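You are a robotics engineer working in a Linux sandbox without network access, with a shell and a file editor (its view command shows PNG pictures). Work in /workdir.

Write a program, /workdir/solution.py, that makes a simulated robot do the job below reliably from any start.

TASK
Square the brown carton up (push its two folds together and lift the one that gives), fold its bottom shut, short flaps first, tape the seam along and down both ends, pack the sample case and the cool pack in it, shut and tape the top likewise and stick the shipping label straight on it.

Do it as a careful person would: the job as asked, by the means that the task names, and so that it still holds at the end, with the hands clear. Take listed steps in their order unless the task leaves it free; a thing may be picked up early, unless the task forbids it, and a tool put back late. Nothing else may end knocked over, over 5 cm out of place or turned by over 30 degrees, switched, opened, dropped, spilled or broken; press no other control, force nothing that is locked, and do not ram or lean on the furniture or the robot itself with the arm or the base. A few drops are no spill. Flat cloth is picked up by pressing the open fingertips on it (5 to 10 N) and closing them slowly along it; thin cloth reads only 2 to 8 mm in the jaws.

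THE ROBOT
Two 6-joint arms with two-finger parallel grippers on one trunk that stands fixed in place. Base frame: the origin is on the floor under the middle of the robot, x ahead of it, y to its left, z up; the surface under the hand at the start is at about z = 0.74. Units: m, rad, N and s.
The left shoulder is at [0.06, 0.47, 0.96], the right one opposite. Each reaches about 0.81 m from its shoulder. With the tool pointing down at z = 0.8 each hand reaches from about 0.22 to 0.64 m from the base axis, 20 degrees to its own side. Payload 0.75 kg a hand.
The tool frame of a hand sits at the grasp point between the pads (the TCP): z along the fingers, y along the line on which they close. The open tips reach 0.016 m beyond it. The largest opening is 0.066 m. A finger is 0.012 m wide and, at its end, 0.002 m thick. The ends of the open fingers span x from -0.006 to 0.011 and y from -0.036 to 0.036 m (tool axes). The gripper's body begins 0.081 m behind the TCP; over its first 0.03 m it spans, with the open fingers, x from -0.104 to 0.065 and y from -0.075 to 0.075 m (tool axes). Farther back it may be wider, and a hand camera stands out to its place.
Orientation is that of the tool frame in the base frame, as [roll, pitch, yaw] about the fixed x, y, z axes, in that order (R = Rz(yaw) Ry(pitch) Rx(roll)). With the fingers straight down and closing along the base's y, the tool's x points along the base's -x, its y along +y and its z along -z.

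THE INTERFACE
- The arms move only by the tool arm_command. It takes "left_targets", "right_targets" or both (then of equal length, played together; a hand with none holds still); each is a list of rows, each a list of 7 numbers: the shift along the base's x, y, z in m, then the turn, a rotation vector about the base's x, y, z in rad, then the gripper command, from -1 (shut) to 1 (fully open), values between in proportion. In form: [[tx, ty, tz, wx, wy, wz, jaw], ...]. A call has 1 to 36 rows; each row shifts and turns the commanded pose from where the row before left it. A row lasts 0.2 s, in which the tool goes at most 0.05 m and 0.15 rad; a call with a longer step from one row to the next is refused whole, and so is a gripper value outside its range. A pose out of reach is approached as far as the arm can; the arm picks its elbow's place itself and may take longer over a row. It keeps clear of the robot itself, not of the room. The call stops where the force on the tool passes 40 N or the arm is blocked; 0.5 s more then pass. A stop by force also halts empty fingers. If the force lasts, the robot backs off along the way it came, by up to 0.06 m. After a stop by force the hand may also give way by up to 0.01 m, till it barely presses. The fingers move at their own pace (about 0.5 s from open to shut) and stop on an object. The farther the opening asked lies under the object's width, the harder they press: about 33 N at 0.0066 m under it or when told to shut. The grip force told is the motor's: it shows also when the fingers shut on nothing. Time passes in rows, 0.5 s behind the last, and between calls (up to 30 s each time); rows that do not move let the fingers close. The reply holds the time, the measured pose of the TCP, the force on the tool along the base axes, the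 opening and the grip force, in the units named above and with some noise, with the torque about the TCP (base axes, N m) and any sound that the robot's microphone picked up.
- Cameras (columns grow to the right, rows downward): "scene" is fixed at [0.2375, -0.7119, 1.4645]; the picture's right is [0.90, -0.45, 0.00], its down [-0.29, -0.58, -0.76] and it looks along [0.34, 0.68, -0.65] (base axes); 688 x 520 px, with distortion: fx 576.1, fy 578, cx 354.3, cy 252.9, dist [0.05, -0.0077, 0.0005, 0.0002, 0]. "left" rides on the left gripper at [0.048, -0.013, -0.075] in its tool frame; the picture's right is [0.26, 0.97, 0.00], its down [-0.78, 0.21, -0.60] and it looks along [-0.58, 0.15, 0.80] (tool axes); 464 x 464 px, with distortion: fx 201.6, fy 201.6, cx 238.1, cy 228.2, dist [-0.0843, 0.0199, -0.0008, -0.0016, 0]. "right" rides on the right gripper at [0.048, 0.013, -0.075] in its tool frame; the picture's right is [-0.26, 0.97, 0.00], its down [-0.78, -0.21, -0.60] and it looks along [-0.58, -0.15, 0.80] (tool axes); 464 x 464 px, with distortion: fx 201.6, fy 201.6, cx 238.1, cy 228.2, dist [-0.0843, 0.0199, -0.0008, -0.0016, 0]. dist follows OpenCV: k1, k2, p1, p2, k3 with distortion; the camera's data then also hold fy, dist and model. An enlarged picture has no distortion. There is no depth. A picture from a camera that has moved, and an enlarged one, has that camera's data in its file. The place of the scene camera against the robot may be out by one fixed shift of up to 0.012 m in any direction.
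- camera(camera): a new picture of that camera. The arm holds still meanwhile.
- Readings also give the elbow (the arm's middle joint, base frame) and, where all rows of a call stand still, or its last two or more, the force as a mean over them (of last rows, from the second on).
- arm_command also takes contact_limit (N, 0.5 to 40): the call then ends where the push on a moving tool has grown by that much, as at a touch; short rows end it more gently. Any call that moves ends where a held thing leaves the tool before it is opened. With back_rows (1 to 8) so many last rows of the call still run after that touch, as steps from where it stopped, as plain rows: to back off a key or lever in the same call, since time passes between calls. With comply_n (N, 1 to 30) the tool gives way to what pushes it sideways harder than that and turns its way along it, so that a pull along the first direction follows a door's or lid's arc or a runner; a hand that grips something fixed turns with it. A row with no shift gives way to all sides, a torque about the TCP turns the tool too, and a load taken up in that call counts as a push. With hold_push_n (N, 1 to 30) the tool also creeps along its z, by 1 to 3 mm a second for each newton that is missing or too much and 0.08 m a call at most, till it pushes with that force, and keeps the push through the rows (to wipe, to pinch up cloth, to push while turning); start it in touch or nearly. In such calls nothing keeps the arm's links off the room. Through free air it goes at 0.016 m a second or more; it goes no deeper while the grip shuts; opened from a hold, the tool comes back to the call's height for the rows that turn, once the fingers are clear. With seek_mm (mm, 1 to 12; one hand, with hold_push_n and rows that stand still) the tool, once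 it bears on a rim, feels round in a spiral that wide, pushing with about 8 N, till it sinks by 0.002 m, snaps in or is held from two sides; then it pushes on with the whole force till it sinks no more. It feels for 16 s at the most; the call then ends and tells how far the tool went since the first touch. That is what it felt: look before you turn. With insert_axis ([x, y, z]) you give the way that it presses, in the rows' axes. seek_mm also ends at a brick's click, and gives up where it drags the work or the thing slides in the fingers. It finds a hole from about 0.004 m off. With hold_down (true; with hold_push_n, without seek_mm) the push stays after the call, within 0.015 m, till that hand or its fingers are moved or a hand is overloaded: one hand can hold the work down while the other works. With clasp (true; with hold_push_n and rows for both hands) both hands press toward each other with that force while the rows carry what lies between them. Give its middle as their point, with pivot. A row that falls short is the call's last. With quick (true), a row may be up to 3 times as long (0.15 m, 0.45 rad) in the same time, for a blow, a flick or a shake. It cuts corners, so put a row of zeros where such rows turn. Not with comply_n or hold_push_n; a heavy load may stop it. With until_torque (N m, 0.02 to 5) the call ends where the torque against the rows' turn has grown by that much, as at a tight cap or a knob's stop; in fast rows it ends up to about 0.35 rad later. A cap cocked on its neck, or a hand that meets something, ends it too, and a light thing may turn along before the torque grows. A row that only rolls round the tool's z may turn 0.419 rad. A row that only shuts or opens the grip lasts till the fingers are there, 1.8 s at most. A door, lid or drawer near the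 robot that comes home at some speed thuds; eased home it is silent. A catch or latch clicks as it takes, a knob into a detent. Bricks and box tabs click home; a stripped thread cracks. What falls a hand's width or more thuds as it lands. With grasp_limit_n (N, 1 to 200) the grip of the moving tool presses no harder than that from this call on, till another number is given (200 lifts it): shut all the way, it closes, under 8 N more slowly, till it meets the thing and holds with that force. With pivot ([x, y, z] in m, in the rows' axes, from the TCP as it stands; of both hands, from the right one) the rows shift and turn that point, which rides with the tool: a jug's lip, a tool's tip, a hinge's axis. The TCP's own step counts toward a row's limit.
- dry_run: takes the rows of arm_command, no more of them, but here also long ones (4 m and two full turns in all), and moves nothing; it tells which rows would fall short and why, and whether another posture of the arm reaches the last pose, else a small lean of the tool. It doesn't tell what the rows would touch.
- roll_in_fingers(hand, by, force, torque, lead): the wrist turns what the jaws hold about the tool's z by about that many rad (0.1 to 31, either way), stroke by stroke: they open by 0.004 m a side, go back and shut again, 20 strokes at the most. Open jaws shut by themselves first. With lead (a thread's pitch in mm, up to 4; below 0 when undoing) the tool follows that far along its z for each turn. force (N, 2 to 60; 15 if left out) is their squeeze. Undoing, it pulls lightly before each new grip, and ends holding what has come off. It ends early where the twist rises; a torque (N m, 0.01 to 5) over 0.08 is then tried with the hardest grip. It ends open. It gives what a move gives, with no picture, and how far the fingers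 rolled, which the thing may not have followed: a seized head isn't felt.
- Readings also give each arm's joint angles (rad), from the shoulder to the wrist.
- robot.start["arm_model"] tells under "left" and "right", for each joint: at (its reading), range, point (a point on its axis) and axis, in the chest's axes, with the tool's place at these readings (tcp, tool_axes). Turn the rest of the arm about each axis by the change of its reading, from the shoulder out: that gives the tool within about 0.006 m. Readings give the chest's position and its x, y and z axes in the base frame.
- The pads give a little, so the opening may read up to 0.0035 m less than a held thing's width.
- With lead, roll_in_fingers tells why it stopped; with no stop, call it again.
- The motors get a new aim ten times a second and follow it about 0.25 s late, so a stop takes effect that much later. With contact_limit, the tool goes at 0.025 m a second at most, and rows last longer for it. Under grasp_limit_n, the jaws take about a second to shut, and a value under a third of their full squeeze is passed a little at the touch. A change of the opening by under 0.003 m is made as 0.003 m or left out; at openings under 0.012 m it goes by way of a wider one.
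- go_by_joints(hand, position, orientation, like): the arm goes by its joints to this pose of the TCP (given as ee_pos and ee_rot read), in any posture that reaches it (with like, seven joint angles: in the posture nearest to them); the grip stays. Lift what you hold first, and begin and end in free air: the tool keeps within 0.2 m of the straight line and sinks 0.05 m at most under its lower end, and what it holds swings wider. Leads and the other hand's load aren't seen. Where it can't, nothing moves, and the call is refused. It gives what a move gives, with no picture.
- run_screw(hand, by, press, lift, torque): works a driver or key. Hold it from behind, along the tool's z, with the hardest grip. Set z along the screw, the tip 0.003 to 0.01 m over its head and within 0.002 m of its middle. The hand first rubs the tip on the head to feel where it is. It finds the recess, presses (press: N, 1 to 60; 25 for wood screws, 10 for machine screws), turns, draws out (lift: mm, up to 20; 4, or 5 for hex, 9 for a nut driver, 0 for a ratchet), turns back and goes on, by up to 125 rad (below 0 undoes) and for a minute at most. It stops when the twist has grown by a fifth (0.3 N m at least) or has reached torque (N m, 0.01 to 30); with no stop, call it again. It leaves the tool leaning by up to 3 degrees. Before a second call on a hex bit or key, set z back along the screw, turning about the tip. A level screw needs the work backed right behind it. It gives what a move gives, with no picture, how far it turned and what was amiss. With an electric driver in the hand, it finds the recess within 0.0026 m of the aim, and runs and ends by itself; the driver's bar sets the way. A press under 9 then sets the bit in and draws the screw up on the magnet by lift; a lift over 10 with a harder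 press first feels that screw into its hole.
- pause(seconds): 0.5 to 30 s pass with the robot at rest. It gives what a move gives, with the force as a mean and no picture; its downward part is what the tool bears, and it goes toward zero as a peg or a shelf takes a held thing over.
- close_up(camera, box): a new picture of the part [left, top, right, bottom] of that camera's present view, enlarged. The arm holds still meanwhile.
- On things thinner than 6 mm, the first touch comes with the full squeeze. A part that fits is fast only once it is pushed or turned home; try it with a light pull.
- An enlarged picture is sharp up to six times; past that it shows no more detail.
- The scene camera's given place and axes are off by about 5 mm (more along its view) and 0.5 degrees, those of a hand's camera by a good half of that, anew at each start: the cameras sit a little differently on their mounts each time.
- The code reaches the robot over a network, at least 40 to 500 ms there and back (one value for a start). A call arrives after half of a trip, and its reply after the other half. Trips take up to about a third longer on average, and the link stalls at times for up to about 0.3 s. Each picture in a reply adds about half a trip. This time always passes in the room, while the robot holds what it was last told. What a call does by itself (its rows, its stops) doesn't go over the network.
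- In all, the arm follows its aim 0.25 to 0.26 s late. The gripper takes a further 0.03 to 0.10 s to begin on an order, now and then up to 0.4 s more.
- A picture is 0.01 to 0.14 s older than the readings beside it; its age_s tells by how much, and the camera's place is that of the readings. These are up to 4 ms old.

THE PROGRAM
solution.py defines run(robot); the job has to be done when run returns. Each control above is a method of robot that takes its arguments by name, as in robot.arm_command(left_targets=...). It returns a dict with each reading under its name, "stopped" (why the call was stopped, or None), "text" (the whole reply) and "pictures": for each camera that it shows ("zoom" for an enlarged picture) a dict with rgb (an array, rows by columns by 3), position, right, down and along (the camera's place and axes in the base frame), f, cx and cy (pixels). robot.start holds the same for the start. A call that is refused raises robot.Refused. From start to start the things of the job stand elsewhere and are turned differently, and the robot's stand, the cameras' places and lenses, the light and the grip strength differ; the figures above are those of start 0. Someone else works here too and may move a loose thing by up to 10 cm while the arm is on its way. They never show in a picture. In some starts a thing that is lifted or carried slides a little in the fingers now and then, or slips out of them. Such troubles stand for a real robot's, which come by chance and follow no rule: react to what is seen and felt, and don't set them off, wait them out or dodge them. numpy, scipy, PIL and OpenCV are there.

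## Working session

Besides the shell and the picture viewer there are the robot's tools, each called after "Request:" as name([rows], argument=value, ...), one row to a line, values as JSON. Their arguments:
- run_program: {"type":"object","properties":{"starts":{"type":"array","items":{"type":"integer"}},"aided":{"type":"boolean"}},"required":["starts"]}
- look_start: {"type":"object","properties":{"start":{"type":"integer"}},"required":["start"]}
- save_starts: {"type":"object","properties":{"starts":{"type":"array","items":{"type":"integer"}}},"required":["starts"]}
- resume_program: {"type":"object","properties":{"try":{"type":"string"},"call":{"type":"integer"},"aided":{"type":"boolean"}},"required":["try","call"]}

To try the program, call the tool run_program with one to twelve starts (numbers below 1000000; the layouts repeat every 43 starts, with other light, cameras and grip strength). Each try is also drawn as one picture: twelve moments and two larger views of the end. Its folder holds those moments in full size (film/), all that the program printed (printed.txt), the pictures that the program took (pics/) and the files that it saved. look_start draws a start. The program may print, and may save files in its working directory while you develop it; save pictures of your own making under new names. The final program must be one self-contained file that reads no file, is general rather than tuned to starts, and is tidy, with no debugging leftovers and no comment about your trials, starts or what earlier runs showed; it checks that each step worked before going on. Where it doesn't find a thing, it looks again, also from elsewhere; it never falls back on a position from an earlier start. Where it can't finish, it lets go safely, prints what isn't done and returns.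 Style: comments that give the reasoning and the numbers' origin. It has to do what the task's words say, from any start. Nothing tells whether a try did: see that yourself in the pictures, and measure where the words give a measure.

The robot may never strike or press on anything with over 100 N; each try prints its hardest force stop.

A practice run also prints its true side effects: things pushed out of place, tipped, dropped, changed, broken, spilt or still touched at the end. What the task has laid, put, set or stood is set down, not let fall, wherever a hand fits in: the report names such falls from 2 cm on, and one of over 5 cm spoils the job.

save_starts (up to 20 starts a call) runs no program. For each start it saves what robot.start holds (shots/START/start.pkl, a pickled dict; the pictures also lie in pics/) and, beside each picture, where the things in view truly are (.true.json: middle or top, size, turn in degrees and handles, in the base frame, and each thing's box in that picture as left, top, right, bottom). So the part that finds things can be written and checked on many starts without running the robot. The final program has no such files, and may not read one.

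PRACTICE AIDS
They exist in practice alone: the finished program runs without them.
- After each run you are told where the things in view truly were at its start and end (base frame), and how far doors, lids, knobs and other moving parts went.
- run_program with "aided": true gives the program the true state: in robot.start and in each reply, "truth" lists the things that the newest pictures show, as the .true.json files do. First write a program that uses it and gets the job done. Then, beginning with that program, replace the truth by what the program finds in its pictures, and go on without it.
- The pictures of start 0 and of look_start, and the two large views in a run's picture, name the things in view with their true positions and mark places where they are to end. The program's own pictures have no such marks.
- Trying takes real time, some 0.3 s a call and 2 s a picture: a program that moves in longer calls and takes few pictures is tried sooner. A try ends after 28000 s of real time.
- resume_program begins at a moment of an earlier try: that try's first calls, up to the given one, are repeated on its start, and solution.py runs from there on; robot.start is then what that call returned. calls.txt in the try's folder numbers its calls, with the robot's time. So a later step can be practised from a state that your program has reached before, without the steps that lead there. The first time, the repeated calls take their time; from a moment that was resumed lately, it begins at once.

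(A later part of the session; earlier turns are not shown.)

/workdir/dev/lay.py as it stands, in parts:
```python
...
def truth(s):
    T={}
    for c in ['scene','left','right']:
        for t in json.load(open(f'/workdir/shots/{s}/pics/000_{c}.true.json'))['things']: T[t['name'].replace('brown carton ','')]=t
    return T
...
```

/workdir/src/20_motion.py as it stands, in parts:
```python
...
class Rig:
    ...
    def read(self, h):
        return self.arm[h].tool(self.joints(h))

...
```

```bash
cd /workdir; for f in s3 s4 s5 e31 e36 e37 e40 f1 lay; do echo "#### $f"; cat dev/$f.py; done
```

```text
#### s3
def top_frame(b):
    K=upright(b); return placed(*K.p,wrap(K.yaw,np.pi))
def on_flap(K,n,half,s,phi,r,R,f=0,gap=0,inside=False,jaw=-1):
    """fingertip on a flap: n outward normal of its wall, s along the hinge, phi folded inward, r from the hinge"""
    phi=rad(phi); along=-n*np.sin(phi)+Z*np.cos(phi); out=(n*np.cos(phi)+Z*np.sin(phi))*(-1 if inside else 1)
    p=n*half+s+r*along+out*(.002+gap+.006*abs(R[:,0]@out))
    return K@tip_pose(p,R,jaw,-out*f)
def splay(b,K,x=-.045):
    N=dict(left=Y,right=-Y); R=dict(left=lean(36,-65),right=lean(30,90))
    F=lambda h,phi,r,f=0,gap=0: on_flap(K,N[h],.0745,x*X,-phi,r,R[h],f,gap,True)
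    seq=[(10,.06,1,.008),(30,.058,2),(50,.055,2),(68,.055,3)]
    enter(b,{h:[F(h,0,.15,0,.02),F(h,0,.06,0,.02)]+[F(h,*s) for s in seq] for h in HANDS})
    b.settle({h:F(h,0,.09,0,.022) for h in HANDS}); b.move({h:F(h,0,.06,0,.022) for h in HANDS},step=.01); b.show('in'); b.carton()
    b.move({h:[F(h,*s) for s in seq] for h in HANDS},step=.008); b.show('splayed'); b.carton(); b.zoom_at(K.p,.2)
    b.pause(6)
    b.move({h:[F(h,50,.06),F(h,35,.07,0,.005),F(h,25,.15)] for h in HANDS},step=.015); b.show('off'); b.carton()
ITEM={'cool pack':V(.14,.052,.034),'sample case':V(.13,.052,.054)}
def item(b,name):
    t=b.T[name]; return placed(*t['centre'],rad(t['yaw']))
def carry(b,h,name,A,B,g,high,show=True):
    """g: tool in the item's frame"""
    op=g.but(jaw=1); sh=g.but(jaw=-1); back=lambda P,d: P.but(shift=-d*P.R[:,2])
    upA=A.but(shift=Z*(high-A.p[2])); upB=B.but(shift=Z*(high-B.p[2]))
    enter(b,{h:[upA@op,A@op,upA@op,upA.toward(upB,.5)@op,upB@op,B@op]})
    b.settle({h:(A@op).but(shift=.04*Z)}); b.settle({h:A@op},step=.01)
    b.move({h:[A@sh]*4},grasp_limit_n=20); b.show('grip',[h]); f0=b.force(h)
    b.arm[h].load=(2,ZERO)
    b.move({h:[(A@sh).but(shift=.03*Z),upA@sh]},step=.02); b.show('up',[h]); print('   ',b.fresh.get(name)); b.pic(h)
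    b.move({h:[upA.toward(upB,.5)@sh,upB@sh]})
def main_pack(b,K,name,B,roll):
    size=ITEM[name]; A=item(b,name)
    # left: point the item's x away from the left shoulder
    if (A.R@X)@(A.p-b.arm['left'].shoulder)<0: A=Pose(A.p,A.R@rz(np.pi))
    Q=placed(.275,-.11,TABLE+size[2]/2,rad(-90)); g=Pose(V(0,0,size[2]/2-.008),lean(25,0,-1))
    carry(b,'left',name,A,Q,g,.9)
    P=(Q@g).but(jaw=-1); b.settle(dict(left=P.but(shift=.02*Z))); b.move(dict(left=P.but(shift=-.002*Z)),step=.005); b.arm['left'].load=(0,ZERO); b.show('down',['left']); print('   ',b.fresh.get(name))
    P=P.but(jaw=1); b.move(dict(left=[P,P,P,P.but(shift=.05*Z),P.but(shift=V(0,.15,.15)),P.but(shift=V(.05,.3,.2))]))
    A=item(b,name); print('   at Q',A.p,deg(A.yaw)); A=placed(*A.p,wrap(A.yaw-rad(90),np.pi)+rad(90))
    g=Pose(V(0,0,size[2]/2-.002),frame(-Z,x=-X)); B=K@Pose(B+V(0,0,-.101+size[2]/2+.026*np.sin(rad(abs(roll)))),rx(rad(roll)))
    carry(b,'right',name,A,B,g,.975)
    P=(B@g).but(jaw=-1); b.settle(dict(right=P.but(shift=-.1*P.R[:,2]))); b.move(dict(right=P.but(shift=-.01*P.R[:,2])),step=.01); b.show('in',['right']); b.carton(); print('   ',b.fresh.get(name))
    b.move(dict(right=P.but(shift=-.002*Z)),step=.004); b.arm['right'].load=(0,ZERO); b.show('down',['right']); b.zoom_at(K.p,.16)
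    P=P.but(jaw=jaw_for(.06)); b.move(dict(right=[P,P,P,P.but(shift=-.05*P.R[:,2]),P.but(shift=-.17*P.R[:,2])]),step=.015); b.show('out',['right']); b.carton(); b.pic('right')
    t=b.T[name]; print('   in carton',K.inv()@V(*t['centre']),t['yaw'],t.get('tilt'))
    b.move(dict(right=b.goal('right').but(shift=V(-.05,-.2,.03),jaw=1)))
#### s4
def shift(b,K,K2,n,half,lift):
    g=Pose(n*half+.04*Z,frame(-Z,y=np.abs(n)),jaw_for(.035))
    way=[K@g.but(shift=.08*Z),K@g]+[(K.toward(K2,f)@g).but(shift=lift*Z) for f in (0,.25,.5,.75,1)]
    enter(b,dict(right=way)); b.settle(dict(right=way[:2]))
    b.move(dict(right=[way[1].but(jaw=-1)]*4),grasp_limit_n=20)
    b.move(dict(right=[w.but(jaw=-1) for w in way[2:]]),step=.012,turn=.08)
    b.settle(dict(right=(K2@g).but(jaw=-1)),step=.01); b.show('shifted',['right'])
    b.move(dict(right=[K2@g,K2@g,K2@g.but(shift=.1*Z)])); b.carton()
def shorts(b,K,near):
    K=K.but(shift=-.004*Z); y=.02*(near<130)
    Ln=lambda phi,t,f=0,gap=0: on_flap(K,-X,.107,y*Y,min(phi,near),.045,lean(t,-35,-1),f,gap)
    Rf=lambda phi,t,f=0,gap=0: on_flap(K,X,.107,ZERO,phi,.045,frame(V(0,np.sin(rad(15)),-np.cos(rad(15))),x=-X),f,gap)
    seq=[(10,48,1.5),(25,46,2.5),(40,45,3.5),(55,44,4),(70,42,4.5),(85,41,5),(100,39,5),(115,37,5.5),(128,36,6),(137,36,7),(137,36,7)]
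    F=dict(left=Ln,right=Rf)
    enter(b,{h:[F[h](0,48,0,.025).but(shift=.08*Z),F[h](0,48,0,.025)]+[F[h](*s) for s in seq] for h in HANDS})
    b.settle({h:F[h](0,48,0,.022) for h in HANDS}); b.verbose=True
    b.bear({h:[F[h](*s) for s in seq] for h in HANDS},5); b.verbose=False; b.zoom_at(K.p,.2)
    if near<130: b.move(dict(left=b.goal('left').but(push=-18*Z)),step=.005); b.show('anchor'); b.carton()
    b.pause(12)
    off=lambda h:[F[h](100,38),F[h](80,40,0,.01),F[h](70,40,0,.03),F[h](70,40,0,.03).but(shift=.07*Z)]
    if near>130: b.move({h:off(h) for h in HANDS},step=.012); b.carton(); return
    b.move(dict(right=off('right')),step=.012); b.carton(); K=K.but(shift=.004*Z)
    longs(b,K,['right'],15)
    b.move(dict(left=off('left')),step=.012); b.carton()
    longs(b,K,['left'],8)
def on_long(K,h,phi,t,f=0,gap=0,r=.062): return on_flap(K,dict(left=Y,right=-Y)[h],.0745,-.01*X,phi,r,lean(t,dict(left=-75,right=90)[h]),f,gap)
def longs(b,K,hands,press):
    seq=[(-20,52,1),(0,50,2.5),(15,48,3.5),(30,46,4),(50,43,4.5),(70,41,5),(88,40,5)]
    enter(b,{h:[on_long(K,h,-35,55,0,.05).but(shift=.05*Z),on_long(K,h,-35,55,0,.02)]+[on_long(K,h,*s) for s in seq] for h in hands})
    b.settle({h:on_long(K,h,-35,55,0,.02) for h in hands}); b.verbose=True
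    b.bear({h:[on_long(K,h,*s,0,.062-.012*max(0,s[0])/90) for s in seq] for h in hands},4)
    b.move({h:on_long(K,h,90,40,press,0,.05) for h in hands},step=.005); b.verbose=False; b.zoom_at(K.p,.2)
    if b.halted: raise SystemExit
def longs_off(b,K):
    b.pause(10)
    b.move({h:[on_long(K,h,70,41),on_long(K,h,50,43),on_long(K,h,30,46,0,.04).but(shift=K.R@Y*b.arm[h].side*.06+.05*Z)] for h in HANDS},step=.012); b.show('off'); b.carton()
#### s5
def lab(b):
    t=b.fresh.get('shipping label'); print('    label',t and {k:t[k] for k in t if k!='name'})
def label_frame(b):
    t=b.T['shipping label']; return placed(*t['centre'],rad(t['yaw']+90))
def pinch(p=10,az=-90,x=-.049,y=.038):
    z=rz(rad(az))@V(np.cos(rad(p)),0,-np.sin(rad(p))); x_=rz(rad(az))@V(0,-1,0)
    return Pose(V(x,y,0),frame(z,x=x_))
#### e31
def main(b):
    b.restore('057_start24',121)
    K=upright(b); A=K.but(shift=-.0505*Z)
    lo,hi=V(-.109,-.076,-.1245),V(.109,.076,.054)
    B=Pose(V(.42,-.13,TABLE+.109),ry(rad(90))); C=Pose(V(.47,-.13,TABLE+.0555),ry(rad(180)))
    clasp(b,path_between(A,B,lo,hi),Y,.076,off=V(0,0,-.01)); b.pic('left')
    b.move({h:b.goal(h).but(shift=.1*Z) for h in HANDS}); b.pic()
    clasp(b,path_between(B,C,lo,hi),Y,.076,off=V(0,0,-.01))
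    b.move({h:b.goal(h).but(shift=.1*Z) for h in HANDS}); b.pic(); b.carton()
#### e36
def main(b):
    b.restore('064_start24',334); K=top_frame(b); L=label_frame(b); g=pinch()
    P=(L@g).but(jaw=jaw_for(.03)); back=P.but(shift=-.04*P.R[:,2])
    enter(b,dict(left=[back.but(shift=.12*Z),back,P,P.but(shift=V(-.04,0,.1)),K@g.but(shift=V(0,.03,.05))]))
    b.settle(dict(left=back)); b.settle(dict(left=P),step=.01); b.show('at',['left']); b.pic('left'); b.zoom_at(L.p,.1)
    P=P.but(jaw=-1); b.move(dict(left=[P]*5),grasp_limit_n=20); b.show('grip',['left']); lab(b); b.pic('left'); b.zoom_at(L.p,.1)
    for d in (V(-.005,0,.012),V(-.015,0,.03),V(-.03,0,.07)):
        b.move(dict(left=P.but(shift=d)),step=.005); b.show('up',['left']); lab(b); b.pic('left')
    b.zoom_at(L.p,.12)
#### e37
def main(b):
    b.restore('066_start24',353); K=top_frame(b); T=K@Pose(V(0,.02,.002),np.eye(3)); g=pinch(p=4)
    def Lp(dx,dz): return (T@g.but(shift=V(dx,0,dz))).but(jaw=-1)
    def Rp(x,z,f=0,y=0): return T@tip_pose(V(x,y,z+.002),lean(30,90),-1,-f*Z)
    def sh(t):
        b.show(t); t=b.fresh.get('shipping label'); print('     ',t and (np.round(1e3*(T.inv()@V(*t['centre']))),t['yaw'],t['tilt'],t['foot_top_z'])); b.zoom_at(T.p,.1)
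    b.move(dict(left=[b.goal('left').but(shift=.05*Z),Lp(.013,.08)])); b.settle(dict(left=Lp(.013,.05))); sh('over')
    b.move(dict(left=Lp(.012,.036)),step=.004); sh('touch')
    b.move(dict(left=[Lp(.005,.025),Lp(.001,.014)]),step=.004); sh('low')
    enter(b,dict(right=[Rp(.045,.1),Rp(.045,0),Rp(-.045,0)])); b.settle(dict(right=Rp(.045,.02)))
    b.move(dict(right=[Rp(.045,0),Rp(.045,0,6)]),step=.005); sh('pressed')
    b.move(dict(right=Rp(-.005,0,6)),step=.006); sh('stroked')
    P=Lp(.001,.014).but(jaw=jaw_for(.012)); b.move(dict(left=[P]*4)); sh('open')
    b.move(dict(left=[P.but(shift=-.05*P.R[:,2]),P.but(shift=-.12*P.R[:,2]+.05*Z)]),step=.008); sh('left off')
    b.move(dict(right=Rp(-.052,0,6)),step=.006); b.move(dict(right=[Rp(-.052,.03),Rp(-.052,.1,y=-.2)])); sh('done')
#### e40
def gaze(p,target,roll):
    """tool at p whose camera has target in the free half of its picture"""
    d=unit(target-p)
    for _ in range(3):
        R=frame(d,x=unit(V(-1,0,0))*0+np.cross(np.cross(d,-Z if False else Z),d)) if False else None
        h=unit(V(d[0],d[1],0)); up=np.cross(np.cross(d,Z),d)
        R=rot(d*rad(roll))@frame(d,x=up)@ry(rad(16))
        d=unit(target-(p+R@V(.048,0,-.075)))
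    return Pose(p,R,1)
def main(b):
    t=b.T.get('brown carton'); C=placed(*t['centre'][:2],TABLE,rad(t['yaw'])); M=C@V(.07,0,0)
    rng=np.random.default_rng(1)
    park=dict(left=Pose(V(.25,.36,1.03),lean(10,0,-1),1),right=Pose(V(.25,-.42,1.03),lean(10,0,-1),1))
    go(b,park); b.pic(); b.pic('left'); b.pic('right')
    for h in HANDS:
        a=b.arm[h]; n=0
        for _ in range(3000):
            az=rng.uniform(0,2*np.pi); el=rad(rng.uniform(35,85)); d=rng.uniform(.2,.34)
            p=M+d*V(np.cos(az)*np.cos(el),np.sin(az)*np.cos(el),np.sin(el))
            if p[2]<.9 or p[0]>.52 or p[0]<.25: continue
            P=gaze(p,M,rng.uniform(-180,180)); q,m=a.follow([P])
            B=P@BODY
            if m<.25 or a.stretch(P)>.54 or B[:,0].min()<.2 or B[:,0].max()>.58 or B[:,2].min()<.88: continue
            if min(a.tool(a.q+(q[0]-a.q)*f).p[2] for f in np.linspace(0,1,9))<.88: continue
            go(b,{h:P}); b.pause(.5); b.pic(h); b.show('v',[h]); n+=1
            if n==9: break
        go(b,{h:park[h]})
    b.pic()
    # drag
    C2=placed(.385,-.11,TABLE,rad(-88))
    if abs(wrap(C2.yaw-C.yaw))<.3: C2=placed(C.p[0],C.p[1],TABLE,C.yaw+.15)
    spot=dict(left=V(-.06,-.04,.009),right=V(.17,0,.012))
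    def F(h,K,z,f=0):
        p=K@spot[h]; d=p-b.arm[h].shoulder
        return tip_pose(p+z*Z,lean(42 if h=='left' else 15,deg(np.arctan2(d[1],d[0])),1 if h=='left' else -1),-1,-f*Z)
    enter(b,{h:[F(h,C,.15),F(h,C,0),F(h,C2,0)] for h in HANDS})
    b.settle({h:F(h,C,.02) for h in HANDS})
    b.move({h:[F(h,C,0),F(h,C,0,5)] for h in HANDS},step=.005); b.show('pressed'); b.carton()
    for f in (.25,.5,.75,1):
        b.move({h:F(h,C.toward(C2,f),0,5) for h in HANDS},step=.008); b.show('drag'); b.carton(); print(C.toward(C2,f).p,deg(C.toward(C2,f).yaw))
    b.move({h:[F(h,C2,0),F(h,C2,.1)] for h in HANDS}); b.carton(); b.pic()
#### f1
exec(open('/workdir/dev/lib.py').read()); exec(open('/workdir/dev/s0.py').read()); exec(open('/workdir/dev/s2.py').read())
def hand_cloud(w):
    P=[(x,s*(w/2+t),z) for s in(-1,1) for z,xs,t in((-.03,(-.012,.02),.018),(-.06,(-.015,.035),.028)) for x in xs]
    P+=[(x,y,-.081) for x in(-.02,.02) for y in(-.075,-.04,0,.04,.075)]+[(0,s*.075,-.111) for s in(-1,1)]
    P+=[(x,s*.025,z) for s in(-1,1) for x,z in((-.104,-.081),(-.06,-.081),(-.104,-.13),(.065,-.065),(.065,-.11))]
    P+=[(x,y,z) for x in(-.03,.03) for y in(-.035,.035) for z in(-.15,-.2)]
    return V(*P)
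def gap(P,boxes):
    g=1
    for K,half in boxes:
        d=np.abs((P-K.p)@K.R)-half; g=min(g,(np.linalg.norm(np.maximum(d,0),axis=1)+np.minimum(d.max(1),0)).min())
    return g
LAY=pickle.load(open('dev/layouts.pkl','rb')) if len(sys.argv)>9 else None
def layout(s):
    T={}
    for k in (s,s+43,s+86,s+129,s+172):
        try: T={**truth(k),**T}
        except FileNotFoundError: pass
    return T
if __name__=='__main__':
    for k in ('brown carton','red tape gun','shipping label','sample case','cool pack'): print(k,[s for s in range(43) if k not in layout(s)])
#### lay
import json,pickle,glob,numpy as np
def truth(s):
    T={}
    for c in ['scene','left','right']:
        for t in json.load(open(f'/workdir/shots/{s}/pics/000_{c}.true.json'))['things']: T[t['name'].replace('brown carton ','')]=t
    return T
if __name__=='__main__':
  T=truth(24); print({k:T[k]['size'] for k in ('cold goods tray','label feeder','sample case','cool pack','shipping label')}, T['sample case'], T['shipping label'])
  for s in range(43):
    T=truth(s); o='%2d'%s
    for k in ('brown carton','cold goods tray','sample case','cool pack','shipping label','red tape gun'):
        t=T.get(k); o+=' | '+('%3d %4d %4d'%(t['centre'][0]*1e3,t['centre'][1]*1e3,t['yaw']) if t else '      -      ')
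    print(o)
```

```bash
cd /workdir; cat > dev/t10.py <<'E'
exec(open('/workdir/dev/lib.py').read())
names={}
for s in range(43):
    for k,t in truth(s).items(): names.setdefault(k,[]).append((s,t))
for k,v in names.items():
    if 'flap' in k or 'wall' in k: continue
    c=np.array([t['centre'] for s,t in v if 'centre' in t]); print(k,len(v),v[0][1].get('size'),c.min(0) if len(c) else '',c.max(0) if len(c) else '')
for s in range(43):
    T=truth(s); o='%2d'%s
    for k in ('brown carton','cold goods tray','sample case','shipping label','red tape gun',[n for n in names if 'leaf' in n][0]):
        t=T.get(k); o+='|'+('%3d %4d %4d'%(t['centre'][0]*1e3,t['centre'][1]*1e3,t['yaw']) if t else '      -      ')
    print(o)
E
python3 dev/t10.py
```

```text
brown carton 41 [0.21, 0.101, 0.004] [ 0.333 -0.194  0.742] [0.478 0.041 0.742]
sample case 43 [0.13, 0.052, 0.054] [0.307 0.033 0.771] [0.532 0.344 0.771]
inside 43 [0.198, 0.133]  
cool pack 43 [0.14, 0.052, 0.034] [0.29  0.049 0.761] [0.469 0.346 0.761]
shipping label 43 [0.076, 0.114, 0.0] [0.536 0.033 0.815] [0.676 0.269 0.815]
cold goods tray 41 [0.18, 0.22, 0.016] [0.341 0.085 0.748] [0.481 0.306 0.748]
label feeder 37 [0.12, 0.118, 0.075] [0.562 0.037 0.777] [0.702 0.273 0.777]
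red tape gun 20 [0.307, 0.125, 0.058] [ 0.377 -0.575  0.769] [ 0.507 -0.317  0.769]
teal scrub top 2 None [0.734 0.429 0.781] [0.734 0.529 0.781]
carton leaflet 4 [0.42, 0.193, 0.265] [ 0.711 -0.345  0.873] [ 0.829 -0.095  0.873]
 0|366  -53  -80|415  299  -92|467  297  -92|602  209  -74|      -      |      -      
 1|386 -147  -78|395  151 -103|446  139 -103|586   90  -79|470 -502    4|      -      
 2|467  -78  -90|450  195   -9|458  246   -9|636  140  -90|      -      |      -      
 3|416 -115  -87|391  169  177|388  117  177|615   72  -77|441 -492   16|      -      
 4|      -      |449  134  -88|501  137  -88|663  128 -112|      -      |      -      
 5|374   19 -105|364  306  -96|415  301  -96|549  269  -82|      -      |      -      
 6|409 -155  -59|456  201 -179|456  149 -179|606   77  -88|493 -519  -24|829 -264  -74
 7|412  -85 -106|408  169    2|405  221    2|578  154  -62|      -      |      -      
 8|478  -57 -115|468  177  -94|520  173  -94|661  171  -76|494 -428   21|      -      
 9|363   29  -75|410  291 -102|461  280 -102|606  269  -89|428 -317   -1|      -      
10|      -      |417  206  166|405  155  166|630  168 -107|      -      |      -      
11|410   12  -97|417  253   95|365  249   95|604  242  -86|      -      |      -      
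12|469 -102  -93|393  133  -88|445  135  -88|610   96 -113|      -      |      -      
13|460 -177 -130|419  180 -176|423  128 -176|601  103  -74|      -      |      -      
14|384  -48  -53|366  208  -90|418  208  -90|541  204  -73|377 -392    0|      -      
15|417 -128  -90|374  101   -1|375  153   -1|586   90  -90|457 -500    0|      -      
16|394 -148  -77|398  144   13|386  194   13|586  138 -119|465 -500    1|      -      
17|422 -172 -114|397  158 -101|448  148 -101|602   97 -112|      -      |      -      
18|407 -139  -70|435  157  -81|487  165  -81|644   74  -78|      -      |      -      
19|333   41 -102|350  293    9|341  344    9|556  227 -105|      -      |711  -95  -90
20|348  -99  -60|358  146   92|307  144   92|591  142  -92|408 -437    7|738 -170  -98
21|368 -186  -82|364   85 -174|370   33 -174|536   33  -81|386 -575   -2|      -      
22|343 -108  -85|341  153  -96|393  147  -96|565  155 -118|423 -429   -5|      -      
23|467  -28  -90|437  226 -177|439  174 -177|636  190  -90|507 -400    0|      -      
24|367  -28  -90|362  220  -90|414  220  -90|536  190  -90|407 -400    0|      -      
25|367  -78  -90|373  265 -172|380  214 -172|536  140  -90|      -      |      -      
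26|400 -127  -97|410  109  -89|462  110  -89|598  146 -108|      -      |      -      
27|367  -28  -90|373  295  169|363  244  169|536  190  -90|      -      |      -      
28|417  -78  -90|395  258   13|383  309   13|586  140  -90|457 -449    0|      -      
29|406 -194 -101|      -      |472   71  -85|606   64  -69|445 -557   10|793 -345  -81
30|418  -65  -62|404  283   25|382  330   25|606  227  -68|461 -391   -4|      -      
31|408 -106  -86|481  162  -80|532  171  -80|676  161  -85|492 -461  -20|      -      
32|395  -75  -63|367  185  -96|419  179  -96|552  142  -71|      -      |      -      
33|342 -109  -76|360  199  161|343  149  161|552  153  -88|      -      |      -      
34|459 -137  -82|381  131 -176|384   79 -176|599   85  -84|468 -503  -23|      -      
35|370   21 -102|364  251  -96|416  245  -96|553  141  -96|      -      |      -      
36|375 -158  -83|387  140  -83|438  145  -83|585  145  -94|456 -518    3|      -      
37|383 -130  -97|      -      |390  197   -7|574   82  -71|      -      |      -      
38|345 -101  -53|381  193 -161|398  144 -161|565   97  -83|      -      |      -      
39|367 -128  -90|362  120  -90|414  120  -90|536   90  -90|407 -500    0|      -      
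40|367  -78  -90|362  170  -90|414  170  -90|536  140  -90|      -      |      -      
41|367 -128  -90|362  120  -90|414  120  -90|536   90  -90|      -      |      -      
42|367  -78  -90|362  170  -90|414  170  -90|536  140  -90|      -      |      -      
```

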